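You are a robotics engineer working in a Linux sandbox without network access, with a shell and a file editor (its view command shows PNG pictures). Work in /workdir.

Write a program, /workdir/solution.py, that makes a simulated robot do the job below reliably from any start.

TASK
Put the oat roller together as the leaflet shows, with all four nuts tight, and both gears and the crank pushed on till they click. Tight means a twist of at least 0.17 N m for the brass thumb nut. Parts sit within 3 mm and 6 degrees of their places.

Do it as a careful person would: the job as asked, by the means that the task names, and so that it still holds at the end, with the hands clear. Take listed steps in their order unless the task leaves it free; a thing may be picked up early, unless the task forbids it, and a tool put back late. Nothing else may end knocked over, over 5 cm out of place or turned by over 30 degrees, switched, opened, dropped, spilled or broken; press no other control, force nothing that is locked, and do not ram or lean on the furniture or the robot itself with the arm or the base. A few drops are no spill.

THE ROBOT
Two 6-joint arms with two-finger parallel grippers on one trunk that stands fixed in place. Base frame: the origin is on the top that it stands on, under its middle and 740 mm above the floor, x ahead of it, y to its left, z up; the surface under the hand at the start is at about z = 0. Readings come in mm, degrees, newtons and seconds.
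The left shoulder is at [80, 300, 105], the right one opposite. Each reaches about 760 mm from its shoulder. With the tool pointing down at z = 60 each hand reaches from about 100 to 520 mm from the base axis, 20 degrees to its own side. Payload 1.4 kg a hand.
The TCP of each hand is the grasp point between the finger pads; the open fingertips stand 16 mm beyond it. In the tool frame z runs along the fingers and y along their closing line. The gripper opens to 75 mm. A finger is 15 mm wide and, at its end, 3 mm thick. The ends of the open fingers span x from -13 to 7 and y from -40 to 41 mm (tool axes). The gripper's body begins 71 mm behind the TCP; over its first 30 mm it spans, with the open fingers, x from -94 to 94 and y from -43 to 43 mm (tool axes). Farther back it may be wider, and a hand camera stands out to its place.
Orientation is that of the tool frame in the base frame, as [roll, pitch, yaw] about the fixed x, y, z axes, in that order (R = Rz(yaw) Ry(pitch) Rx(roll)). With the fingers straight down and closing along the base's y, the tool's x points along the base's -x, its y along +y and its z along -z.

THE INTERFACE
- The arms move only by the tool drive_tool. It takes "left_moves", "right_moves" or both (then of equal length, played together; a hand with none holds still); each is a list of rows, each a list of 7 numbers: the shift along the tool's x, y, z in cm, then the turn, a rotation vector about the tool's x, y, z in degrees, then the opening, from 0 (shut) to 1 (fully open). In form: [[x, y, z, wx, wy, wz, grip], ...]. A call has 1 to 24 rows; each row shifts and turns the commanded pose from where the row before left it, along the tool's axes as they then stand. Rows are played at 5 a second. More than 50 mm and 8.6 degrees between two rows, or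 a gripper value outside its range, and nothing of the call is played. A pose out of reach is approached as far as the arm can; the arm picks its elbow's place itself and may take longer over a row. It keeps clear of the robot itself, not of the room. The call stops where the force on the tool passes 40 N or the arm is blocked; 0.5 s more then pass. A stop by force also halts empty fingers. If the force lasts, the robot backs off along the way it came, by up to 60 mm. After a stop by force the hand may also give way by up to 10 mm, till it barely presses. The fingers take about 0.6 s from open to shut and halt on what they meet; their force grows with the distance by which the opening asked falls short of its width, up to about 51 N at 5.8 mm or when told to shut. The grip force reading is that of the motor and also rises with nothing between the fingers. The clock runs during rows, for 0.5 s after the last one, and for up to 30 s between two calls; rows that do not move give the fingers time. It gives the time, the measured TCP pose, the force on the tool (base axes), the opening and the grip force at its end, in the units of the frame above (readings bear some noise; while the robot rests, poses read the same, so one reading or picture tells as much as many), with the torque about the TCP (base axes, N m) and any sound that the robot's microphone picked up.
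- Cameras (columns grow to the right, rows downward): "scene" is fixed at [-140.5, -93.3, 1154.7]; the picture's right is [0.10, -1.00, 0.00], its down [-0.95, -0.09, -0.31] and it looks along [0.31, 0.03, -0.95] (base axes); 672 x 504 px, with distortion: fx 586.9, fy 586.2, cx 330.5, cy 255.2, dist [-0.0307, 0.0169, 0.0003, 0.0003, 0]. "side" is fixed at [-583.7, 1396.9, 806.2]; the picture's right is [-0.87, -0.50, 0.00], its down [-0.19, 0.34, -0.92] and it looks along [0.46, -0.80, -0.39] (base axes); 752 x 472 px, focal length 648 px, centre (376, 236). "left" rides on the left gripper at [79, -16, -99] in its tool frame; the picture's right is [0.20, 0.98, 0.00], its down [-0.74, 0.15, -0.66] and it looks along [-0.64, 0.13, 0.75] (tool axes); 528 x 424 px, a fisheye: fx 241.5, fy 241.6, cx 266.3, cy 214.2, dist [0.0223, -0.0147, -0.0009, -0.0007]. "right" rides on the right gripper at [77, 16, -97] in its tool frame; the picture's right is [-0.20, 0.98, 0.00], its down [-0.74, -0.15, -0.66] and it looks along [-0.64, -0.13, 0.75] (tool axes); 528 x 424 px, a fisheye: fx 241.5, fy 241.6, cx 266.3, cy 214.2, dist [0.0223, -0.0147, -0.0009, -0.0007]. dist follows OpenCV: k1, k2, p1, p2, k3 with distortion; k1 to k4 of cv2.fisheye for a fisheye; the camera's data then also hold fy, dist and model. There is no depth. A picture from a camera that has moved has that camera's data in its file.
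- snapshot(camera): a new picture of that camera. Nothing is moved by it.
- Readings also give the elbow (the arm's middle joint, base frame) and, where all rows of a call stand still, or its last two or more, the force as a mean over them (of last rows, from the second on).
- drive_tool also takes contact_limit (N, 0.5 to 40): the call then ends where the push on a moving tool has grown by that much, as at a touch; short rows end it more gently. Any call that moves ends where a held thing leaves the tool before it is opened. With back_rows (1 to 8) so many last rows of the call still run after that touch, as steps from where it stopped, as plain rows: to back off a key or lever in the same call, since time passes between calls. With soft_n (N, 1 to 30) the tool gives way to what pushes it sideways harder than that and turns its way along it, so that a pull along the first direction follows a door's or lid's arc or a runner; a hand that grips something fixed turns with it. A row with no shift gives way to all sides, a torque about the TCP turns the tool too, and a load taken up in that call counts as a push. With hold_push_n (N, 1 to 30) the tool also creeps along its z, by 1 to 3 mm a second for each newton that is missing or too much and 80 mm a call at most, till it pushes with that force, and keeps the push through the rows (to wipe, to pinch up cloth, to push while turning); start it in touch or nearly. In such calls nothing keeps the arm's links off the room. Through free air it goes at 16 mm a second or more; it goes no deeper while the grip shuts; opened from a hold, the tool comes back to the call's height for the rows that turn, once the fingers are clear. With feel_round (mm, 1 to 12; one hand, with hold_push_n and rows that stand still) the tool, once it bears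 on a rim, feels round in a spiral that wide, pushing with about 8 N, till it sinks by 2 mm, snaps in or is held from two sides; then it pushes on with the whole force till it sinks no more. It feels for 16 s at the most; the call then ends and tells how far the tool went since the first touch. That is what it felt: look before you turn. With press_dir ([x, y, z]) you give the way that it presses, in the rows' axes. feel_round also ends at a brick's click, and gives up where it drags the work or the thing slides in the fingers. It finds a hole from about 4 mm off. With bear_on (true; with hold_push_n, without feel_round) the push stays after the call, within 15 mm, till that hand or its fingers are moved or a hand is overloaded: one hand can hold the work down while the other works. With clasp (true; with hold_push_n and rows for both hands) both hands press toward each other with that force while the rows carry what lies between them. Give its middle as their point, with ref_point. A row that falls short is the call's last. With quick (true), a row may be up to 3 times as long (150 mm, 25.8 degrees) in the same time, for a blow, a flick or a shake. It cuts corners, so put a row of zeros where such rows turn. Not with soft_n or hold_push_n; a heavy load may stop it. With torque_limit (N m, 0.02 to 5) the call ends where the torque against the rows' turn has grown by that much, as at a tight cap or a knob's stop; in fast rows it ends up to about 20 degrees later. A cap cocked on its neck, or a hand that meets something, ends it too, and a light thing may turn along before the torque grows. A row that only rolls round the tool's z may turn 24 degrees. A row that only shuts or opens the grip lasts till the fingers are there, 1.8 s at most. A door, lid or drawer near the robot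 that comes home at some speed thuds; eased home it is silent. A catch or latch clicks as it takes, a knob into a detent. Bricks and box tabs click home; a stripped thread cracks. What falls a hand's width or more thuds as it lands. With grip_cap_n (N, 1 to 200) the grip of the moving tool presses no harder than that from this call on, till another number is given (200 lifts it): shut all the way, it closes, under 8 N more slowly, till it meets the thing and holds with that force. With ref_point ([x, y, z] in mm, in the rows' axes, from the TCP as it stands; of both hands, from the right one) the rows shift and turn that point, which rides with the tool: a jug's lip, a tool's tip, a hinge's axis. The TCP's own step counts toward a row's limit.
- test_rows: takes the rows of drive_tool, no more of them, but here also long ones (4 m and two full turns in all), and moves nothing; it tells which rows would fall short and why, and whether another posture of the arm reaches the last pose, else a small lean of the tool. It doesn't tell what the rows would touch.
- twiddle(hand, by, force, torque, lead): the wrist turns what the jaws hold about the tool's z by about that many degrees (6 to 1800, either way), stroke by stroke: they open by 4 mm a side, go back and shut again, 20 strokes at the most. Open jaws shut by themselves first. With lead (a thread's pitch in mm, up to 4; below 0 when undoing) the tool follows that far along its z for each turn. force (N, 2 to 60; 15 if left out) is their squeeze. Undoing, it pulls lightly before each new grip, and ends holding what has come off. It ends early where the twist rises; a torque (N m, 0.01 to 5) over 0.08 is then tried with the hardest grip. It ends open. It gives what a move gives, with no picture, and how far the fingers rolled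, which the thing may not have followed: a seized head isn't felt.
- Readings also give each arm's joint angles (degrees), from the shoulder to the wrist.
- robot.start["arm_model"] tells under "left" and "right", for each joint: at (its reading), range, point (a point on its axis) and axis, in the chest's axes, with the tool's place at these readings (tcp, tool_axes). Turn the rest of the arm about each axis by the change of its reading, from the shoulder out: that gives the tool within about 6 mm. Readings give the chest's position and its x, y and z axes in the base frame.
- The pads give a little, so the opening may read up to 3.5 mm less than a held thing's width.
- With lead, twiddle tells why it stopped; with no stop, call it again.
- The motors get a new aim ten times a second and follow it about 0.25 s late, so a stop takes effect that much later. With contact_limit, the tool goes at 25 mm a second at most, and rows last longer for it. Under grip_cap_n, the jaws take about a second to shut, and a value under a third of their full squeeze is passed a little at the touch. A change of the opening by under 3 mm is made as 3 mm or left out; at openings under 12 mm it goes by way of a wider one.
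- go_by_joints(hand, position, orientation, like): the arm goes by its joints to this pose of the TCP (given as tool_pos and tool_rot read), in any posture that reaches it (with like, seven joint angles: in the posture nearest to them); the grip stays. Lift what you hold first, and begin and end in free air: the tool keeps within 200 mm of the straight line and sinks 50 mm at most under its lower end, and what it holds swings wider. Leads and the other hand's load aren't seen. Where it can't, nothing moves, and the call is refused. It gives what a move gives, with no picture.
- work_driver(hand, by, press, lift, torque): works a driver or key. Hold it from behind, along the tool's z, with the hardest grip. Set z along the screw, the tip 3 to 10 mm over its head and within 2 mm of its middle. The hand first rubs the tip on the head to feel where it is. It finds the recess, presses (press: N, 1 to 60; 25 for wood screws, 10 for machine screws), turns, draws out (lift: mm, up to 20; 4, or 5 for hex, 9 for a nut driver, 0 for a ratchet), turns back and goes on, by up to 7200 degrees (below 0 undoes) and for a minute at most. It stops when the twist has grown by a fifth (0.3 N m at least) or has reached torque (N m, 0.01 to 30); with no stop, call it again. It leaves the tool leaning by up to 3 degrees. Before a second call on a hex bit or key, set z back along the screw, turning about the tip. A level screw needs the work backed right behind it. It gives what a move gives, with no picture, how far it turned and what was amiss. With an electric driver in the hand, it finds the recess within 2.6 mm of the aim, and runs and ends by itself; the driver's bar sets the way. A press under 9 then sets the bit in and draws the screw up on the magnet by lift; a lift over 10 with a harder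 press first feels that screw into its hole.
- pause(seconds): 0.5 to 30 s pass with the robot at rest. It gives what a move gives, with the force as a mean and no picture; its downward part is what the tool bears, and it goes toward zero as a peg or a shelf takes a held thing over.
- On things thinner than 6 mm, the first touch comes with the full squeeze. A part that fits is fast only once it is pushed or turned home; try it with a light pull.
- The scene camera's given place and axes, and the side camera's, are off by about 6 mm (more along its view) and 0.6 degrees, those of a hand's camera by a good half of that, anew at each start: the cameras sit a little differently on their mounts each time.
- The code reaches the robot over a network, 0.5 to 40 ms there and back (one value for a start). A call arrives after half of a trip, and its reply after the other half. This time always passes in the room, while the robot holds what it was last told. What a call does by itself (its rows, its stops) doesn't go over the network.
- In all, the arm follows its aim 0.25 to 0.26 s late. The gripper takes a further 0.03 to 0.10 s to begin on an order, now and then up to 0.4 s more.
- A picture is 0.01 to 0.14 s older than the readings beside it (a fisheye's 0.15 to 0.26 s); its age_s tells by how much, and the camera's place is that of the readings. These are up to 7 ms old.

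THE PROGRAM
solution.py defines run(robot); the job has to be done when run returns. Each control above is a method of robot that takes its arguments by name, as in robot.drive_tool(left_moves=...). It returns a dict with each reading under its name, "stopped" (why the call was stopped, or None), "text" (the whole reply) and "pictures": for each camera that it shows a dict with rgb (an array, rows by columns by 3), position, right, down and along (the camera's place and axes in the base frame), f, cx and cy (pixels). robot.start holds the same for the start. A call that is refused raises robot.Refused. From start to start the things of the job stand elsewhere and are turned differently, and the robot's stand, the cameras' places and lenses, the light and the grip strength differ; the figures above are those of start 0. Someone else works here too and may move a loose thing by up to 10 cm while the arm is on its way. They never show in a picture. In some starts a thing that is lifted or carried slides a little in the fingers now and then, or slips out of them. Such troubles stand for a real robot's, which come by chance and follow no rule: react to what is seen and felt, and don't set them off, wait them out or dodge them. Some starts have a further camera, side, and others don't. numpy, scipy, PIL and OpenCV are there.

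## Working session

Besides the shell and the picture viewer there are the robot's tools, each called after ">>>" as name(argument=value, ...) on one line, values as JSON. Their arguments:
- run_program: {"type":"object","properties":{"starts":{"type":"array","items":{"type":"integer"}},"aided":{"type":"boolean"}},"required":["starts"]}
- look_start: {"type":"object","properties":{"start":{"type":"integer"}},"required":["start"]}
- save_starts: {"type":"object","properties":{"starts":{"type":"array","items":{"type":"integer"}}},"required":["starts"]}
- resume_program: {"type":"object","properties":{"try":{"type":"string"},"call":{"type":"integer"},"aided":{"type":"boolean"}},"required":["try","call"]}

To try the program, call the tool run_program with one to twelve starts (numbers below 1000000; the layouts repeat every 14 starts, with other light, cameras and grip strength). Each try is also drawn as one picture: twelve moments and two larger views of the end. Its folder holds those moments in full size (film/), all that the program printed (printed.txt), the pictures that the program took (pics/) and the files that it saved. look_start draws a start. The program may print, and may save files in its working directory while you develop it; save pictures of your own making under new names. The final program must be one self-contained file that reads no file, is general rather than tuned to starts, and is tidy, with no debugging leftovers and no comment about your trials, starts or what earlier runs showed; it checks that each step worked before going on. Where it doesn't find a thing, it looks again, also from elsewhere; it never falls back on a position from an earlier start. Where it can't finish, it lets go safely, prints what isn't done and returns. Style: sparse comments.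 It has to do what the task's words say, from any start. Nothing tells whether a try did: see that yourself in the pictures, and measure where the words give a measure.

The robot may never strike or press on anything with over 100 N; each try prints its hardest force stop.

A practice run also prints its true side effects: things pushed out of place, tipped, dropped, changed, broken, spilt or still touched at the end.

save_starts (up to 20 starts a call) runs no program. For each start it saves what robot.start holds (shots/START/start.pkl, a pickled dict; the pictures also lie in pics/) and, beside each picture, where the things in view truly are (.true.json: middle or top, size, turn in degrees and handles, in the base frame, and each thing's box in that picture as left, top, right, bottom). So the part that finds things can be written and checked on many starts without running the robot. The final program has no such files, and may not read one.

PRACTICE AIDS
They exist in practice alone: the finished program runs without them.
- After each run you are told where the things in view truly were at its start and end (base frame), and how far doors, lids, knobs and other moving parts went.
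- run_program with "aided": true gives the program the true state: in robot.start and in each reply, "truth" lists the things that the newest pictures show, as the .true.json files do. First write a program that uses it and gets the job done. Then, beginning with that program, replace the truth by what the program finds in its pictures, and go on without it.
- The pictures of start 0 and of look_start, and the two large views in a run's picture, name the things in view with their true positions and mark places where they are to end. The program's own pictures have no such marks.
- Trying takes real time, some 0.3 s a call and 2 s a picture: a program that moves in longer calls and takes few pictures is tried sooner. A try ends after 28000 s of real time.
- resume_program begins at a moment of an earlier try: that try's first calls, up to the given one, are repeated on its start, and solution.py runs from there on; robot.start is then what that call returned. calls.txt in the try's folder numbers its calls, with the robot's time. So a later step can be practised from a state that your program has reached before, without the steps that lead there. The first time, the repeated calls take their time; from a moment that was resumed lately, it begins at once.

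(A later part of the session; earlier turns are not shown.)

```bash
cd /workdir && export OMP_NUM_THREADS=1 OPENBLAS_NUM_THREADS=1; cat src/h_find.py | sed -n 1,307p; cat fd.py
```

```text
# ---------------------------------------------------------------- finding things

# Brightness, red over green and green over blue (logarithms, against the table), and how busy the picture is there.
TONES = np.array([
    [(0.0, 0.0, 0.0, 0.14), (0.08, 0.025, 0.047, 0.11)], [(-1.06, -0.05, -0.1, 0.3), (0.39, 0.11, 0.18, 0.2)],
    [(-0.79, -0.15, 0.14, 0.38), (0.37, 0.14, 0.13, 0.1)], [(-0.73, 0.48, 0.28, 0.36), (0.28, 0.24, 0.27, 0.16)],
    [(-0.25, 0.12, 0.42, 0.44), (0.24, 0.08, 0.42, 0.06)], [(-0.01, -0.07, -0.1, 0.39), (0.2, 0.06, 0.11, 0.07)],
    [(-0.15, -0.05, -0.08, 0.41), (0.23, 0.08, 0.13, 0.07)], [(-0.28, 0.12, 0.23, 0.42), (0.27, 0.08, 0.21, 0.08)]], np.float32)
LEVELS = np.array([0, 12, 21, 38, 58, 79, 130, 200, 263])
CELL = 5
TWO_WAYS = ('base', 'frame', 'cradle', 'box')
EVERYWHERE = ((-300, -1050), (1100, 1050))


class Shot:
    """A picture kept for searching, with the robot masked out."""

    def __init__(self, world, eye, pic):
        self.world, self.eye, self.q, self.view = world, eye, eye.q, View(pic)
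        lens, I = self.view.lens, inv(eye.camera)
        rays = lens.rays(np.mgrid[1.5:lens.h:4, 1.5:lens.w:4][::-1].transpose(1, 2, 0))
        balls = [FIXED_BALLS, np.c_[FOOT_PLATES[::3], np.full(len(FOOT_PLATES[::3]), 10)]]
        balls += [np.column_stack(arm_balls(h, h.q, h is not eye)) + [0, 0, 0, 6 if h.settled else 18] for h in world.hands]
        balls = np.vstack(balls)
        C = apply(I, balls[:, :3])
        far = np.linalg.norm(C, axis=1)
        seen = far > balls[:, 3] + (70 if eye in world.hands else 0)
        self.robot = (rays @ C[seen].T > np.sqrt(far ** 2 - np.minimum(balls[:, 3], far) ** 2)[seen]).any(-1)
        self.view.free = self.full_size(~self.robot)
        if eye in world.hands:
            M = inv(eye.pose) @ eye.camera
            self.robot |= hand_shape(round(eye.opening)).hides(M[:3, 3], apply(M, 400 * rays.reshape(-1, 3)), 2).reshape(rays.shape[:2])
        self.robot |= rays[..., 2] < 0.47

    def full_size(self, mask):
        return cv2.resize(mask.astype(np.uint8), self.view.rgb.shape[1::-1], interpolation=cv2.INTER_NEAREST)

    def refresh(self):
        """Takes up the latest camera estimate, and masks the things that are known."""
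        self.camera = self.eye.camera_at(self.q)
        self.view.free = self.full_size(~self.robot)
        for thing in self.world.known:
            self.cover(thing)

    def cover(self, thing):
        for corners in thing.shape.corners:
            P = corners if len(corners) > 8 else (corners + np.linspace(0, 0.5, 5)[:, None, None, None] * (corners[:, None] - corners))
            P = apply(inv(self.camera) @ thing.pose, P.reshape(-1, 3))
            P = P[unit(P)[:, 2] > 0.2]
            if len(P):
                cv2.fillConvexPoly(self.view.free, cv2.convexHull(np.round(self.view.lens.project(P)).astype(np.int32)), 0)

    def sharpness(self, P):
        """How much the picture can tell about these points (0 to 1), and their pixels."""
        Pc = apply(inv(self.camera), P)
        uv = self.view.lens.project(Pc)
        fine = np.minimum(1.5 * self.view.lens.fx / np.linalg.norm(Pc, axis=-1), 1) ** 2
        return fine * self.view.inside(Pc, uv), uv

    @cached_property
    def paints(self):
        """How well each pixel agrees with each paint (0 to 1)."""
        corners = np.array([t.middle[:2] for t in self.world.known] + [(-60, 0), (200, 0), (60, 200), (60, -200)])
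        table = np.c_[self.world.rng.dirichlet(np.full(len(corners), 0.2), 3000) @ corners, np.zeros(3000)]
        weight, uv = self.sharpness(table)
        tone = np.log(self.view.soft + 6) @ np.array([[0.5, 1, 0], [0.5, -1, 1], [0, 0, -1]], np.float32)
        if np.count_nonzero(weight) < 30:
            return None
        plain = np.median(lookup(tone, uv[weight > 0]), 0)
        tone -= plain
        busy = cv2.GaussianBlur(np.linalg.norm(self.view.field(0), axis=2), (0, 0), 3)
        light, red, yellow = tone.transpose(2, 0, 1)
        bare = np.float32((busy < 0.25) & (light > -0.75) & (yellow > -0.08 - 0.3 * np.minimum(light, 0)) & (red < 0.1 - 0.12 * light))
        local = cv2.GaussianBlur(bare[..., None] * tone, (0, 0), 16) / (cv2.GaussianBlur(bare, (0, 0), 16)[..., None] + 0.03)
        tone = np.dstack([tone - local, busy])
        odds = np.dstack([np.prod(1 + ((tone - mean) / sd) ** 2 / 5, 2) ** -1.5 / np.sqrt(sd.prod()) for mean, sd in TONES])
        return np.uint8(255 * odds / odds.max(2, keepdims=True))


class Guise:
    """One way in which a kind of thing can lie, with sample points (x, y, level, paint) of how it looks from above."""

    def __init__(self, kind, rest=np.eye(4), stock=()):
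        self.shape, self.stock = shape_of(kind, stock), stock
        rest = shift(*-apply(rest, self.shape.middle)[:2]) @ rest
        self.rest = shift(z=max(-apply(rest, self.shape.hull)[:, 2].min(), 0)) @ rest
        P, paint = self.shape.skin
        top = np.random.default_rng(0).permutation(len(P))[:1500]
        top = top[~self.shape.hides(apply(inv(self.rest), (0, 0, 5000)), P[top], -0.4)]
        P, paint = apply(self.rest, P[top]), paint[top]
        level = np.abs(P[:, 2:] - LEVELS).argmin(1)
        near = np.flatnonzero(np.abs(P[:, 2] - LEVELS[level]) < 8)
        shares = np.sqrt(np.bincount(paint[near]))
        near = np.concatenate([near[paint[near] == k][:int(60 * share / shares.sum())] for k, share in enumerate(shares)])
        self.inner, self.level, self.paint = P[near, :2], level[near], paint[near]
        eye = apply(inv(self.rest), (0, 0, 5000))
        P = self.shape.edges(eye)
        P, D = (x[~self.shape.hides(eye, P)] for x in (apply(self.rest, P), self.shape.along @ self.rest[:3, :3].T))
        level = np.abs(P[:, 2:] - LEVELS).argmin(1)
        near = np.random.default_rng(0).permutation(np.flatnonzero((np.abs(P[:, 2] - LEVELS[level]) < 8) & (np.abs(D[:, 2]) < 0.1)))[:70]
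        self.edge, self.edge_level, self.edge_way = P[near, :2], level[near], np.arctan2(D[near, 0], -D[near, 1])
        flat = apply(self.rest, self.shape.hull)[:, :2]
        sides, ways = ConvexHull(flat).equations, unit(rz(np.arange(-30, 330, 30.0))[:, :2, 0] * np.ptp(flat, axis=0))
        reach = ((11 - sides[:, 2]) / np.maximum(ways @ sides[:, :2].T, 1e-6)).min(1)
        self.outer = (ways * reach[:, None]).reshape(4, 3, 2)
        self.outer_level = level[cKDTree(P[:, :2]).query(self.outer)[1]]
        self.radius = np.linalg.norm(flat, axis=1).max()
        upright = self.rest[2, 2] > 0.99
        span = 1 if kind in ROUND and upright else 180 if upright and kind in ('base', 'bar', 'hopper', 'lid') else 360
        self.yaws = np.linspace(0, span, int(span / np.clip(520 / self.radius, 5, 15)) or 1, endpoint=False)


@lru_cache(None)
def guises(kind):
    if kind == 'cradle':
        return [Guise(kind, stock=stock) for stock in (ROLLERS, ROLLERS[::-1])]
    return [Guise(kind, rx(a)) for a in (90, -90)] if kind == 'crank' else [Guise(kind)]


class Chart:
    """The paints seen at each place and height over a part of the table, pooled over some shots."""

    def __init__(self, world, shots, area):
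        self.world = world
        for shot in shots:
            shot.refresh()
        self.shots = [shot for shot in shots if shot.paints is not None]
        self.x, self.y = (np.arange(lo, hi, CELL, np.float32) for lo, hi in zip(*area))
        self.paints = np.zeros((len(LEVELS), len(PAINTS), len(self.x), len(self.y)), np.float32)
        self.edges = np.zeros((len(LEVELS), len(self.x), len(self.y)), np.complex64)
        for paints, edges, z in zip(self.paints, self.edges, LEVELS):
            P = np.dstack([*np.meshgrid(self.x, self.y, indexing='ij'), np.full(edges.shape, z, np.float32)])
            total = np.full(edges.shape, 0.04, np.float32)
            for shot in self.shots:
                weight, uv = map(np.float32, shot.sharpness(P))
                for k in (0, 4):
                    paints[k:k + 4] += cv2.remap(shot.paints[..., k:k + 4], uv, None, cv2.INTER_LINEAR).transpose(2, 0, 1) * weight
                field = cv2.remap(shot.view.field(1.8), uv, None, cv2.INTER_LINEAR).view(np.complex64)[..., 0]
                across = np.sqrt(field).conj()
                across = sum((across * d).real * k for d, k in zip(np.gradient(uv.view(np.complex64)[..., 0]), (1, 1j)))
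                edges += across ** 2 / (np.abs(across) ** 2 + 1e-9) * np.abs(field) * weight
                total += weight
            paints /= 255 * total
            edges /= total

    def mean(self, maps, points, yaw):
        """For each place, the mean of the maps at the points of a thing that lies there."""
        total = np.zeros((len(self.x), len(self.y)), np.float32)
        for image, (i, j) in zip(maps, np.round(points @ rz(yaw)[:2, :2].T / CELL).astype(int)):
            h, w = max(len(self.x) - abs(i), 0), max(len(self.y) - abs(j), 0)
            total[max(-i, 0):, max(-j, 0):][:h, :w] += image[max(i, 0):, max(j, 0):][:h, :w]
        return total / len(points)

    def colour_fit(self, guise):
        """For each yaw and place, how well the thing's paints show there, with bare table on all four sides."""
        P = self.paints
        around = np.maximum(P[:, 0], 0.7 * P[:, -1]) * (1 - 0.7 * P[:, np.bincount(guise.paint).argmax()])
        around += 0.5 * np.maximum(1 - 2 * P.max(1), 0) + 0.05
        around = np.maximum(around, around[0])
        inner = [P[level, paint] for level, paint in zip(guise.level, guise.paint)]
        sides = [([around[level] for level in levels], points) for levels, points in zip(guise.outer_level, guise.outer)]
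        return np.array([self.mean(inner, guise.inner, yaw) * np.prod([self.mean(*side, yaw) for side in sides], 0) ** 0.25
                         for yaw in guise.yaws])

    @lru_cache(64)
    def edges_across(self, level, sector):
        return np.ascontiguousarray((self.edges[level] * np.complex64(np.exp(-2j * np.pi * sector / 12))).real)

    def outline_fit(self, guise):
        """For each yaw and place, how well the thing's level edges show there."""
        sectors = np.round((guise.edge_way + np.radians(guise.yaws)[:, None]) * 12 / np.pi).astype(int) % 12
        return np.array([self.mean(map(self.edges_across, guise.edge_level, row), guise.edge, yaw) for row, yaw in zip(sectors, guise.yaws)])

    def candidates(self, guise, count, hints):
        """Likely poses, the hinted ones among them, each with its colour score."""
        x, y = self.x[:, None], self.y
        colours = self.colour_fit(guise)
        scores = colours * (self.outline_fit(guise) + 0.1)
        if guise.shape is shape_of('leaflet', ()):
            facing = np.radians(guise.yaws)[:, None, None]
            scores *= x * np.cos(facing) + y * np.sin(facing) > 250
        else:
            scores *= (np.hypot(x - 60, np.abs(y) - 300) < 880) & (x > -250)
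        best, found = scores.max(0), []
        for T in hints:
            flat = T @ inv(guise.rest)
            i, j = np.abs(self.x - flat[0, 3]).argmin(), np.abs(self.y - flat[1, 3]).argmin()
            if flat[2, 2] > 0.99:
                found.append((colours[:, max(i - 1, 0):i + 2, max(j - 1, 0):j + 2].max(), T))
        for thing in self.world.known:
            for x, y, z, r in np.c_[apply(thing.pose, thing.shape.balls[:, :3]), thing.shape.balls[:, 3]]:
                cv2.circle(best, (int((y - self.y[0]) / CELL), int((x - self.x[0]) / CELL)), int(r / CELL), 0, -1)
        for _ in range(count):
            i, j = np.unravel_index(best.argmax(), best.shape)
            if best[i, j] < 0.05:
                break
            cv2.circle(best, (int(j), int(i)), int(guise.radius / CELL) + 1, 0, -1)
            n = int(guise.radius / CELL / 3)
            i, j = max(i - n, 0), max(j - n, 0)
            near = scores[:, i:i + 2 * n + 1, j:j + 2 * n + 1]
            by_yaw = near.max((1, 2))
            peaks = (by_yaw >= np.roll(by_yaw, 1)) & (by_yaw >= np.roll(by_yaw, -1)) & (by_yaw > 0.75 * by_yaw.max())
            for k in sorted(np.flatnonzero(peaks), key=lambda k: -by_yaw[k])[:4]:
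                a, b = np.unravel_index(near[k].argmax(), near[k].shape)
                found.append((colours[k, i + a, j + b], shift(self.x[i + a], self.y[j + b]) @ rz(guise.yaws[k]) @ guise.rest))
        return found

    def tracks(self, shape, T, count):
        """A shape's edges in the shots that show it best, each with a weight."""
        worth = np.array([shot.sharpness(apply(T, shape.point[::8]))[0].mean() for shot in self.shots])
        found = [(Track(self.shots[k].view, shape, inv(self.shots[k].camera) @ T, []), worth[k]) for k in np.argsort(-worth)[:count]]
        return [(track, weight) for track, weight in found if len(track.shown) > 15]

    def edge_fit(self, guise, T):
        """Slides and turns a pose onto the edges seen: (score, pose)."""
        score, free = 0.0, np.eye(6)[:, 2:5] * [0.1 * (len(guise.yaws) > 1), *[2.5 + guise.radius / 16] * 2]
        for scale in (1, 0.4):
            flat, tracks = pose(T[:3, :3].T, guise.shape.middle), self.tracks(guise.shape, T, 4)
            if not tracks:
                return 0.0, T
            parts = [(track.view, *track.slide(90, self.world.rng), weight) for track, weight in tracks]
            score, g = search([(view, uv, angle * weight, J @ adjoint(flat) @ free * scale) for view, uv, angle, J, weight in parts],
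                              self.world.rng, 400, 2)
            T = nudge(T @ flat, free * scale @ g) @ inv(flat)
            if score < 0.15:
                break
        return score, T

    def match(self, shape, T, only=None):
        """The share of a shape's edges (or of `only` some) that the shots show just where they belong."""
        slack = adjoint(shift(*shape.middle)) @ np.diag(spread(0.3, 1.2) ** 2) @ adjoint(shift(*shape.middle)).T
        hits, total = 0.0, 0.03
        for track, weight in self.tracks(shape, T, 6):
            track.measure(track.Z, 3)
            change = np.zeros(6)
            for blur in (1.3, 0.9, 0.7, 0.6):
                H, b = track.normal_equations(change, blur)
                change = np.linalg.solve(H + inv(slack), b)
            share = track.share * (1 if only is None else only[track.shown])
            weight *= min(share.sum() / 12, 1)
            hits, total = hits + weight * np.minimum(track.hit * 1.6, 1) @ share / (share.sum() + 1e-6), total + weight
        return hits / total

    def crowded(self, guise, T):
        P = apply(T, guise.shape.skin[0][::5])
        near = [t for t in self.world.known if np.linalg.norm(t.middle - P.mean(0)) < t.shape.radius + guise.shape.radius]
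        return any(np.mean(t.shape.depth(apply(inv(t.pose), P)).min(1) < 0.5) > 0.12 for t in near)

    def take(self, thing, guise, T):
        self.world.put_on_table(thing, T, 2, 2)
        for kind, at in zip(guise.stock, CRADLE_SEATS):
            self.world.put(self.world.of(kind)[0], T @ shift(0, *at), None, spread((0.01, 0.3, 1.5), (3, 2, 0.3)))
        for shot, member in product(self.shots, [thing, *self.world.of(*guise.stock)]):
            shot.cover(member)

    def lead(self, first, second):
        """By how much one (guise, pose) shows better than another, judged by the edges that they do not share."""
        points = [apply(T, guise.shape.edges(apply(inv(T), T[:3, 3] + (0, 0, 900)))) for guise, T in (first, second)]
        a, b = (self.match(guise.shape, T, cKDTree(others).query(own)[0] > 2.5)
                for (guise, T), own, others in zip((first, second), points, points[::-1]))
        return a - b

    def best_twin(self, kind, guise, T):
        """Of a pose and its look-alikes, the one that shows best, and its lead over the next."""
        about = T @ inv(guise.rest) @ shift(-7 * (kind == 'frame'))
        turned = about @ rz(180) @ inv(about) @ T
        twins = [(guise, T), (guise, turned)]
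        if kind != 'base':
            twins[1] = guise, self.edge_fit(guise, turned)[1]
        leads = self.lead(*twins)
        guise, T = twins[int(leads < 0)]
        if guise.stock:
            guise = max(guises(kind), key=lambda g: self.stock_fit(g, T))
        return guise, T, abs(leads)

    def stock_fit(self, guise, T):
        """How much brighter the fluted roller's place is than the black one's."""
        light = {kind: np.zeros(2) for kind in ROLLERS}
        for shot, (kind, at) in product(self.shots, zip(guise.stock, CRADLE_SEATS)):
            weight, uv = shot.sharpness(apply(T @ shift(0, *at), [(x, 0, 8) for x in range(-20, 21, 4)]))
            light[kind] += weight @ np.log(lookup(shot.view.soft, uv).mean(1) + 6), weight.sum() + 1e-6
        return np.divide(*light['fluted roller']) - np.divide(*light['black roller'])

    def ranked(self, kind, count, hints):
        found = []
        for guise in guises(kind):
            for colour, T in self.candidates(guise, count, hints):
                edges, T = self.edge_fit(guise, T)
                match = self.match(guise.shape, T) if edges > 0.12 else 0
                if match > 0.5:
                    found.append((0.4 * colour + edges + 0.6 * match, guise, T))
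                self.tried(kind, colour, edges, match, T)  #D
        return sorted(found, key=lambda f: -f[0])

    def find(self, things, least):
        """Places those of the lost things that show clearly, large ones first."""
        for kind in COUNT:
            wanted = [t for t in things if t.kind == kind and t.lost and not (kind in ROLLERS and self.world.of('cradle')[0].lost)]
            hints = [t.pose for t in wanted if t.pose[:2, 3].any()]
            for score, guise, T in self.ranked(kind, len(wanted) + 4 + 4 * (kind == 'brass gear'), hints) if wanted else []:
                if wanted and score > least and not self.crowded(guise, T):
                    thing = wanted.pop()
                    if kind in TWO_WAYS:
                        guise, T, thing.sure = self.best_twin(kind, guise, T)
                    self.take(thing, guise, T)
# offline test of the finder on the saved surveys
exec(open('sv.py').read().split("def calibrated")[0])
ArmModel.grip=75
def errs(kind,T,TR):
    best=(999,999)
    for k,G in TR:
        if k==kind:
            sh=shape_of(k); d=np.linalg.norm(apply(T,sh.middle)-apply(G,sh.middle)); a=gap(T,G)[1]
            if k in ROUND: a=0
            if k in('bar','lid','hopper'): a=min(a,180-a)
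            best=min(best,(d,a))
    return best
def survey(n,verbose=True):
    S=pickle.load(open('runs/021_start%d/shots.pkl'%n,'rb')); W=World(); arms=[ArmModel(W,s) for s in('left','right')]; eye=FixedEye(W,S[0]['pic']); TR=layout_truth(n); shots=[]; L=[]
    Chart.tried=lambda s,k,c,e,m,T:L.append((k,c,e,*errs(k,T,TR),m,*T[:2,3],yaw_of(T)))
    def shoot(s):
        for a,q,o in zip(arms,s['q'],s['opening']): a.q,a.opening=q,o
        e=eye if s['cam']=='scene' else arms[s['cam']=='right']; shots.append(Shot(W,e,s['pic'])); return e
    def report(tag):
        print(n,tag,'%.0fs'%(time.time()-t0),' '.join('%s:%s'%(t.kind[:3],'--' if t.lost else '%d,%d,%d'%(*t.pose[:2,3],yaw_of(t.pose)) if t.kind=='leaflet' else '%.0f/%.0f'%errs(t.kind,t.pose,TR)) for t in W.things),'SURE',*['%s %.2f'%(t.kind[:3],t.sure) for t in W.of(*TWO_WAYS)],flush=True)
    t0=time.time(); shoot(S[0]); shoot(S[1]); Chart(W,shots,EVERYWHERE).find(W.things,0.9); report('scene'); L1=L[:]; L.clear()
    for s in S[2:]:
        if s['cam']=='scene': continue
        e=shoot(s)
        for _ in range(1 if e.settled else 2):
            e.forget_play(0); tr=W.observe(e,shots[-1].view,None,True); e.looks+=sum(t.quality>0.5 for t in tr)>2
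    for t in W.things: t.lost=True
    t0=time.time(); Chart(W,shots,EVERYWHERE).find(W.things,0.66); report('all  ')
    return W,shots,L1,L
if __name__=='__main__':
    out={}
    for n in map(int,sys.argv[1:]):
        W,shots,L1,L=survey(n); out[n]=(L1,L,[(t.kind,t.pose,t.lost) for t in W.things]); pickle.dump(out[n],open('/tmp/fd%d.pkl'%n,'wb'))
```

```bash
cd /workdir; ls; wc -l src/*
```

```text
ba1.pkl
ba1.py
ba2.pkl
ba2.py
ba_lib.py
col.py
dev.py
dims.py
e.py
ed.py
exp_lib.py
fd.py
fing.py
fit1.py
fs.py
kin1.py
kin2.py
kin3.py
layouts.pkl
lg.sh
lib0.py
m1.py
m2.py
m3.py
m4.py
mall.sh
mk.sh
mkx.sh
mock.py
mont.py
more
ov.py
ov2.py
pics
plot.py
runs
seatpaths.pkl
shots
solution.py
src
start0
sv.py
t1.py
t2.py
t3.py
t4.py
tr.py
truthpose.py
v
vw.py
   235 src/a_geom.py
   137 src/b_shape.py
    67 src/c_view.py
   132 src/d_parts.py
   442 src/e_world.py
   230 src/g_plan.py
   307 src/h_find.py
   145 src/h_marm.py
   144 src/i_a_scout.py
   310 src/i_job.py
   201 src/j_move.py
   240 src/k_haul.py
   277 src/l_job.py
    94 src/z_dev.py
  2961 total
```

```bash
cd /workdir; cat src/a_geom.py src/b_shape.py src/c_view.py
```

```text
from contextlib import suppress
from copy import copy
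from functools import cached_property, lru_cache
from itertools import islice, product
from types import SimpleNamespace

import cv2
import numpy as np
from scipy.linalg import block_diag
from scipy.ndimage import maximum_filter
from scipy.spatial import ConvexHull, cKDTree
from scipy.spatial.distance import cdist
from scipy.spatial.transform import Rotation


# ---------------------------------------------------------------- poses

def unit(v):
    v = np.asarray(v, float)
    return v / (np.linalg.norm(v, axis=-1, keepdims=True) + 1e-12)


def rotvec(w):
    return cv2.Rodrigues(np.asarray(w, float))[0]


def log_rot(R):
    return Rotation.from_matrix(R).as_rotvec()


def pose(R=None, p=(0, 0, 0)):
    T = np.eye(4)
    if R is not None:
        T[:3, :3] = R
    T[:3, 3] = p
    return T


def shift(x=0.0, y=0.0, z=0.0):
    return pose(None, (x, y, z))


def turn(axis, deg):
    a = np.radians(deg)
    i, j = (axis + 1) % 3, (axis + 2) % 3
    T = np.zeros(np.shape(a) + (4, 4))
    T[..., axis, axis] = T[..., 3, 3] = 1
    T[..., i, i] = T[..., j, j] = np.cos(a)
    T[..., j, i] = np.sin(a)
    T[..., i, j] = -T[..., j, i]
    return T


def rx(deg):
    return turn(0, deg)


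def ry(deg):
    return turn(1, deg)


def rz(deg):
    return turn(2, deg)


def inv(T):
    return np.linalg.inv(T)


def apply(T, P):
    P = np.asarray(P, float)
    if T.ndim == 2:
        return P @ T[:3, :3].T + T[:3, 3]
    return P @ np.swapaxes(T[..., :3, :3], -1, -2) + (T[..., None, :3, 3] if P.ndim > 1 else T[..., :3, 3])


def moved(T, d):
    T = T.copy()
    T[..., :3, 3] += d
    return T


def nudge(T, twist):
    """T moved by a small turn and shift given in its own frame."""
    return T @ pose(rotvec(twist[:3]), twist[3:])


def twist_of(T):
    return np.r_[log_rot(T[:3, :3]), T[:3, 3]]


def adjoint(T):
    R = T[:3, :3]
    return np.block([[R, np.zeros((3, 3))], [np.cross(T[:3, 3], R.T).T, R]])


def gap(A, B):
    """Distance (mm) and angle (degrees) between two poses."""
    c = (np.trace(A[:3, :3].T @ B[:3, :3]) - 1) / 2
    return float(np.linalg.norm(A[:3, 3] - B[:3, 3])), float(np.degrees(np.arccos(np.clip(c, -1, 1))))


def blend(A, B, t):
    R = A[:3, :3] @ rotvec(t * log_rot(A[:3, :3].T @ B[:3, :3]))
    return pose(R, (1 - t) * A[:3, 3] + t * B[:3, 3])


def yaw_of(T):
    return float(np.degrees(np.arctan2(T[1, 0] - T[0, 1], T[0, 0] + T[1, 1])))


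def wrap(deg):
    return (deg + 180.0) % 360.0 - 180.0


DOWN = ry(180)


# ---------------------------------------------------------------- cameras

class Lens:
    def __init__(self, pic):
        self.fx, self.fy = pic['f'], pic.get('fy', pic['f'])
        self.cx, self.cy = pic['cx'], pic['cy']
        self.fish = pic.get('model') == 'fisheye'
        self.k = np.zeros(5)
        if pic.get('dist') is not None:
            self.k[:len(pic['dist'])] = pic['dist']
        self.h, self.w = pic['rgb'].shape[:2]

    def _bend(self, x, y):
        k1, k2, p1, p2, k3 = self.k
        r2 = np.minimum(x * x + y * y, 2.0)
        g = 1 + r2 * (k1 + r2 * (k2 + r2 * k3))
        return (x * g + 2 * p1 * x * y + p2 * (r2 + 2 * x * x),
                y * g + p1 * (r2 + 2 * y * y) + 2 * p2 * x * y)

    def _swell(self, t):
        t2 = np.minimum(t * t, 2.2)
        k = self.k
        return 1 + t2 * (k[0] + t2 * (k[1] + t2 * (k[2] + t2 * k[3])))

    def project(self, P):
        P = np.asarray(P, float)
        x, y, z = P[..., 0], P[..., 1], P[..., 2]
        if self.fish:
            r = np.sqrt(x * x + y * y) + 1e-9
            t = np.arctan2(r, z)
            s = t * self._swell(t) / r
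            x, y = x * s, y * s
        else:
            z = np.maximum(z, 1e-3)
            x, y = self._bend(x / z, y / z)
        return np.stack([self.cx + self.fx * x, self.cy + self.fy * y], -1)

    def rays(self, uv):
        uv = np.asarray(uv, float)
        a, b = (uv[..., 0] - self.cx) / self.fx, (uv[..., 1] - self.cy) / self.fy
        if self.fish:
            r = np.sqrt(a * a + b * b) + 1e-9
            t = r
            for _ in range(8):
                t = r / self._swell(t)
            return np.stack([a / r * np.sin(t), b / r * np.sin(t), np.cos(t)], -1)
        x, y = a, b
        for _ in range(8):
            u, v = self._bend(x, y)
            x, y = x + a - u, y + b - v
        return unit(np.stack([x, y, np.ones_like(x)], -1))


def camera_pose(pic):
    u, _, vt = np.linalg.svd(np.array([pic['right'], pic['down'], pic['along']], float).T)
    return pose(u @ vt, pic['position'])


# ---------------------------------------------------------------- arm kinematics

UPPER, FORE, WRIST = 264.0, np.array([60.0, 245.0]), 74.0
TCP_FROM_WRIST = np.array([44.2, 0.0, 166.2])
STRAIGHT = float(np.degrees(np.arctan2(*FORE)))
Q_LOW = np.array([-148.0, -88, 2, -88, 2, -118])
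Q_HIGH = np.array([173.0, 118, 175, 88, 178, 118])


class Chain:
    """Joints: yaw, three pitches, wrist swing, wrist roll."""

    def __init__(self, side):
        self.sign = -1.0 if side == 'left' else 1.0
        self.foot = np.array([60.0, -300.0 * self.sign, 104.8])

    def frames(self, q):
        q = np.moveaxis(np.asarray(q, float), -1, 0)
        F = [shift(*self.foot) @ rz(self.sign * q[0])]
        F.append(F[-1] @ shift(20) @ ry(q[1]))
        F.append(F[-1] @ shift(z=UPPER) @ ry(q[2]))
        F.append(F[-1] @ shift(-FORE[0], 0, FORE[1]) @ ry(q[3]))
        F.append(F[-1] @ shift(z=WRIST) @ rx(self.sign * (q[4] - 90)))
        F.append(F[-1] @ rz(self.sign * q[5]))
        return F

    def forward(self, q):
        return self.frames(q)[-1] @ shift(*TCP_FROM_WRIST)

    def axes(self, F):
        return [s * f[..., :3, k] for f, k, s in zip(F, (2, 1, 1, 1, 0, 2), (self.sign, 1, 1, 1, self.sign, self.sign))]

    def effort(self, q, point, force):
        """Joint torques (N m) that put a force (base axes) on a point given in the tool frame."""
        F = self.frames(q)
        p = apply(F[-1], TCP_FROM_WRIST + point)
        return np.stack([np.sum(a * np.cross(p - f[..., :3, 3], force), -1) for f, a in zip(F, self.axes(F))], -1) / 1000

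    def inverse(self, T):
        """Joint angles for one pose or a stack of poses, and the least margin to a limit (degrees)."""
        R = T[..., :3, :3]
        w = T[..., :3, 3] - R @ TCP_FROM_WRIST - self.foot
        yaw = np.arctan2(w[..., 1], w[..., 0])
        c, s = np.cos(yaw)[..., None], np.sin(yaw)[..., None]
        out, across, up = c * R[..., 0, :] + s * R[..., 1, :], c * R[..., 1, :] - s * R[..., 0, :], R[..., 2, :]
        pitch = np.arctan2(out[..., 2], up[..., 2]) % (2 * np.pi)
        swing = -np.arcsin(np.clip(across[..., 2], -1, 1))
        roll = np.arctan2(across[..., 0], across[..., 1])
        r = np.hypot(w[..., 0], w[..., 1]) - 20 - WRIST * np.sin(pitch)
        z = w[..., 2] - WRIST * np.cos(pitch)
        fore, kink = np.hypot(*FORE), np.arctan2(*FORE)
        cos_elbow = (r * r + z * z - UPPER ** 2 - fore ** 2) / (2 * UPPER * fore)
        elbow = np.arccos(np.clip(cos_elbow, -1, 1))
        shoulder = np.arctan2(r, z) - np.arctan2(fore * np.sin(elbow), UPPER + fore * np.cos(elbow))
        q = np.degrees(np.stack([self.sign * yaw, shoulder, elbow + kink, pitch - shoulder - elbow - kink,
                                 np.pi / 2 + self.sign * swing, self.sign * roll], -1))
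        margin = np.minimum(q - Q_LOW, Q_HIGH - q).min(-1)
        stretch = np.where(cos_elbow < 1, np.degrees(elbow) - 8, -8 - 100 * (cos_elbow - 1))
        return q, np.minimum(margin, stretch)


# ---------------------------------------------------------------- shapes

PAINTS = ('table', 'dark', 'green', 'red', 'brass', 'white', 'steel', 'wood')


class Shape:
    """A union of convex solids, with sampled creases, cylinder limbs and surface points."""

    def __init__(self, step=2.5):
        self.step = step
        self.solids, self.corners, self.paint = [], [], []
        self.lines, self.marks, self.rods = [], [], []

    def _along(self, a, b):
        a, b = np.asarray(a, float), np.asarray(b, float)
        n = int(np.linalg.norm(b - a) / self.step + 0.63) or 1
        return a + np.outer((np.arange(n) + 0.5) / n, b - a), np.tile(unit(b - a), (n, 1))

    def _circle(self, centre, axis, r, n=None):
        n = n or max(12, int(2 * np.pi * r / self.step))
        u, v = np.eye(3)[(axis + 1) % 3], np.eye(3)[(axis + 2) % 3]
        t = 2 * np.pi * (np.arange(n)[:, None] + 0.5) / n
        return centre + r * (np.cos(t) * u + np.sin(t) * v), np.cos(t) * v - np.sin(t) * u

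    def loft(self, a, b, paint, creases=True):
        """The convex solid between two matching polygons."""
        a, b = np.asarray(a, float), np.asarray(b, float)
        a2, b2 = np.roll(a, -1, 0), np.roll(b, -1, 0)
        normals = unit(np.vstack([np.cross(a, a2).sum(0), np.cross(b, b2).sum(0), np.cross(b2 - a, b - a2)]))
        corners = np.vstack([a, b])
        normals *= np.sign(np.sum(normals * (np.vstack([a[0], b[0], a]) - corners.mean(0)), 1))[:, None]
        self.solids.append(np.c_[normals, -(corners @ normals.T).max(0)])
        self.corners.append(corners)
        self.paint.append(paint)
        if creases:
            for ends in ((a, a2), (b, b2), (a, b)):
                self.lines += [self._along(p, q) for p, q in zip(*ends)]
        return self

    def prism(self, axis, lo, hi, outline, paint):
        return self.loft(*[[np.roll([h, *p], axis) for p in outline] for h in (lo, hi)], paint)

    def box(self, x, y, z, paint):
        return self.prism(2, *z, [(x[0], y[0]), (x[1], y[0]), (x[1], y[1]), (x[0], y[1])], paint)

    def rod(self, axis, lo, hi, r, paint, at=(0, 0), r_hi=None, rims=(True, True)):
        ends, radii = [np.roll([h, *at], axis).astype(float) for h in (lo, hi)], (r, r_hi or r)
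        self.loft(*[self._circle(e, axis, s, 12 if r < 8 else 20)[0] for e, s in zip(ends, radii)], paint, False)
        self.lines += [self._circle(e, axis, s) for e, s, rim in zip(ends, radii, rims) if rim]
        if r_hi is None:
            centres, axes = self._along(*ends)
            self.rods.append(np.c_[centres, axes, np.full(len(centres), r)])
        return self

    def hole(self, axis, level, r, at=(0, 0)):
        self.marks.append(self._circle(np.roll([level, *at], axis), axis, r))
        return self

    def depth(self, P):
        """Signed distance (a lower bound) of points from each solid."""
        return np.maximum.reduceat(P @ self.planes[:, :3].T + self.planes[:, 3], self.first, -1)

    def done(self):
        self.planes = np.vstack(self.solids)
        self.first = np.cumsum([0] + [len(s) for s in self.solids[:-1]])
        self.hull = np.vstack(self.corners)
        self.middle = (self.hull.min(0) + self.hull.max(0)) / 2
        self.radius = np.linalg.norm(self.hull - self.middle, axis=1).max()
        P, D = (np.vstack(x) for x in zip(*self.lines))
        u = unit(np.cross(D, [0.31, 0.53, 0.79]))
        t = np.arange(16)[:, None, None] * np.pi / 8
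        inside = self.depth(P + 0.7 * (np.cos(t) * u + np.sin(t) * np.cross(D, u))).min(-1) < 1e-6
        count = inside.sum(0)
        crease = (count < 7) | ((count > 9) & (count < 15))
        P, D = (np.vstack(x) for x in zip((P[crease], D[crease]), *self.marks))
        rods = np.vstack(self.rods) if self.rods else np.zeros((0, 7))
        self.point = np.vstack([P, rods[:, :3], rods[:, :3]])
        self.along = np.vstack([D, rods[:, 3:6], rods[:, 3:6]])
        self.limb = np.r_[np.zeros(len(P)), rods[:, 6], -rods[:, 6]]
        return self

    @cached_property
    def skin(self):
        """Points on the outer surface, and the paint at each."""
        points, paints, pitch = [], [], max(2.0, self.step / 3)
        for corners, paint in zip(self.corners, self.paint):
            a, b = np.split(corners, 2)
            a2, b2 = np.roll(a, -1, 0), np.roll(b, -1, 0)
            quads = list(zip(a, a2, b, b2))
            quads += [(p, q, cap.mean(0), cap.mean(0)) for cap, cap2 in ((a, a2), (b, b2)) for p, q in zip(cap, cap2)]
            for p, q, r, s in quads:
                u = np.linspace(0, 1, int(max(np.linalg.norm(q - p), np.linalg.norm(s - r)) / pitch) + 2)[:, None]
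                v = np.linspace(0, 1, int(np.linalg.norm(r - p) / pitch) + 2)[:, None, None]
                points.append(((1 - v) * (p + u * (q - p)) + v * (r + u * (s - r))).reshape(-1, 3))
                paints.append(np.full(len(points[-1]), PAINTS.index(paint)))
        P, paints = np.vstack(points), np.concatenate(paints)
        keep = np.unique(np.round(P / (1.5 * pitch)).astype(int), axis=0, return_index=True)[1]
        keep = keep[self.depth(P[keep]).min(1) > -0.3]
        return P[keep], paints[keep]

    @cached_property
    def balls(self):
        """Spheres (x, y, z, radius) that cover the surface."""
        P = self.skin[0]
        cell = np.unique(np.round(P / 24).astype(int), axis=0, return_inverse=True)[1].ravel()
        groups = [P[cell == k] for k in range(cell.max() + 1)]
        centres = [(g.min(0) + g.max(0)) / 2 for g in groups]
        return np.array([[*c, np.linalg.norm(g - c, axis=1).max()] for c, g in zip(centres, groups)])

    def edges(self, eye):
        """Edge points as seen from eye (in the shape's frame)."""
        v = eye - self.point
        v -= self.along * np.sum(v * self.along, 1)[:, None]
        s = np.abs(self.limb) / np.maximum(np.linalg.norm(v, axis=1), 2 * np.abs(self.limb) + 1e-6)
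        v = unit(v)
        return (self.point + (np.abs(self.limb) * s)[:, None] * v
                + (self.limb * np.sqrt(1 - s * s))[:, None] * np.cross(self.along, v))

    def cast(self, eye, P, swell=0.0):
        """Fraction of the way from eye to each point at which each solid is entered (inf: missed)."""
        a = self.planes[:, :3] @ eye + self.planes[:, 3] - swell
        b = (P - eye) @ self.planes[:, :3].T
        t = -a / np.where(np.abs(b) < 1e-9, 1e-9, b)
        enter = np.maximum.reduceat(np.where(b <= -1e-9, t, 0.0), self.first, 1)
        leave = np.minimum.reduceat(np.where(b > -1e-9, t, np.inf), self.first, 1)
        return np.where(enter < leave, enter, np.inf)

    def hides(self, eye, P, swell=-0.25):
        d = unit(P - eye)
        c = self.middle - eye
        near = np.flatnonzero(np.linalg.norm(c - d * np.maximum(d @ c, 0)[:, None], axis=1) < self.radius + abs(swell))
        out = np.zeros(len(P), bool)
        if len(near):
            out[near] = self.cast(eye, P[near], swell).min(1) < 1
        return out


# ---------------------------------------------------------------- pictures

def lookup(image, uv, mode=cv2.INTER_LINEAR):
    flat = np.clip(np.asarray(uv, np.float32).reshape(-1, 2), -9, 9000)
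    grid = np.zeros((len(flat) // 512 + 1, 512, 2), np.float32)
    grid.reshape(-1, 2)[:len(flat)] = flat
    out = cv2.remap(image, grid, None, mode).reshape(grid.size // 2, -1)[:len(flat)]
    return out.reshape(uv.shape[:-1] + image.shape[2:])


class View:
    def __init__(self, pic):
        self.lens = Lens(pic)
        self.rgb = pic['rgb'][..., :3].astype(np.float32)
        self.soft = cv2.GaussianBlur(self.rgb, (0, 0), 0.5)
        grain = np.abs(self.rgb - cv2.blur(self.rgb, (3, 3)))[self.rgb.sum(2) > 60]
        self.floor = 2.0 + 1.2 * float(np.median(grain))
        self.fields = {}
        self.free = np.ones(self.rgb.shape[:2], np.uint8)

    def field(self, blur):
        """Edge strength with its doubled direction angle, blurred."""
        if not self.fields:
            im = cv2.GaussianBlur(self.rgb, (0, 0), 0.8)
            gx, gy = cv2.Scharr(im, -1, 1, 0) / 32, cv2.Scharr(im, -1, 0, 1) / 32
            a, b = (gx * gx - gy * gy).sum(2), 2 * (gx * gy).sum(2)
            power = np.hypot(a, b)
            size = np.sqrt(power)
            local = cv2.dilate(size, np.ones((5, 5), np.uint8))
            scale = power / (power + 4 * self.floor ** 2) * size / (local + 1e-3) / (power + 1e-3)
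            self.fields[0] = np.dstack([a * scale, b * scale]).astype(np.float32)
        if blur not in self.fields:
            self.fields[blur] = cv2.GaussianBlur(self.fields[0], (0, 0), blur) * np.float32(np.hypot(1, blur))
        return self.fields[blur]

    def inside(self, Pc, uv):
        ok = (uv[..., 0] > 3) & (uv[..., 0] < self.lens.w - 4) & (uv[..., 1] > 3) & (uv[..., 1] < self.lens.h - 4)
        return ok & (unit(Pc)[..., 2] > 0.47) & (lookup(self.free, uv, cv2.INTER_NEAREST) > 0)

    def trace(self, Pc, Dc):
        """Pixels of edge points, their normals, and the pixels moved along these per mm."""
        uv = self.lens.project(Pc)
        J = np.stack([self.lens.project(Pc + 0.05 * e) - uv for e in np.eye(3)], -1) / 0.05
        t = np.einsum('nij,nj->ni', J, Dc)
        n = unit(t)[:, ::-1] * [1, -1]
        return uv, n, np.einsum('ni,nij->nj', n, J), np.linalg.norm(t, axis=1)

    def peaks(self, uv, n, reach):
        """Offsets along n of the colour edges near uv, and their strengths (0 to 1)."""
        s = np.arange(-reach - 1, reach + 1.01, 0.5)
        line = uv[:, None] + s[:, None] * n[:, None]
        t = (n[:, ::-1] * [1, -1])[:, None]
        profile = sum(lookup(self.soft, line + k * t, cv2.INTER_CUBIC) for k in (-1, 0, 1)) / 3
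        g = np.linalg.norm(profile[:, 2:] - profile[:, :-2], axis=2)
        a, b, c = g[:, :-2], g[:, 1:-1], g[:, 2:]
        offset = s[2:-2] + 0.25 * np.clip((a - c) / np.minimum(a - 2 * b + c, -1e-6), -1, 1)
        strength = b * b / (b * b + 6 * self.floor ** 2) * np.sqrt(b / (b.max(1, keepdims=True) + 1e-6))
        return offset, np.where((b >= a) & (b > c) & (b > self.floor), strength, 0.0)


def associate(offset, strength, expected, spread):
    """The likeliest edge for each point, and its weight."""
    like = strength * np.exp(-0.5 * ((offset - expected[:, None]) / spread) ** 2)
    rows, best = np.arange(len(like)), like.argmax(1)
    return offset[rows, best], like[rows, best] ** 2 / (like.sum(1) + 0.1) / 0.9
```

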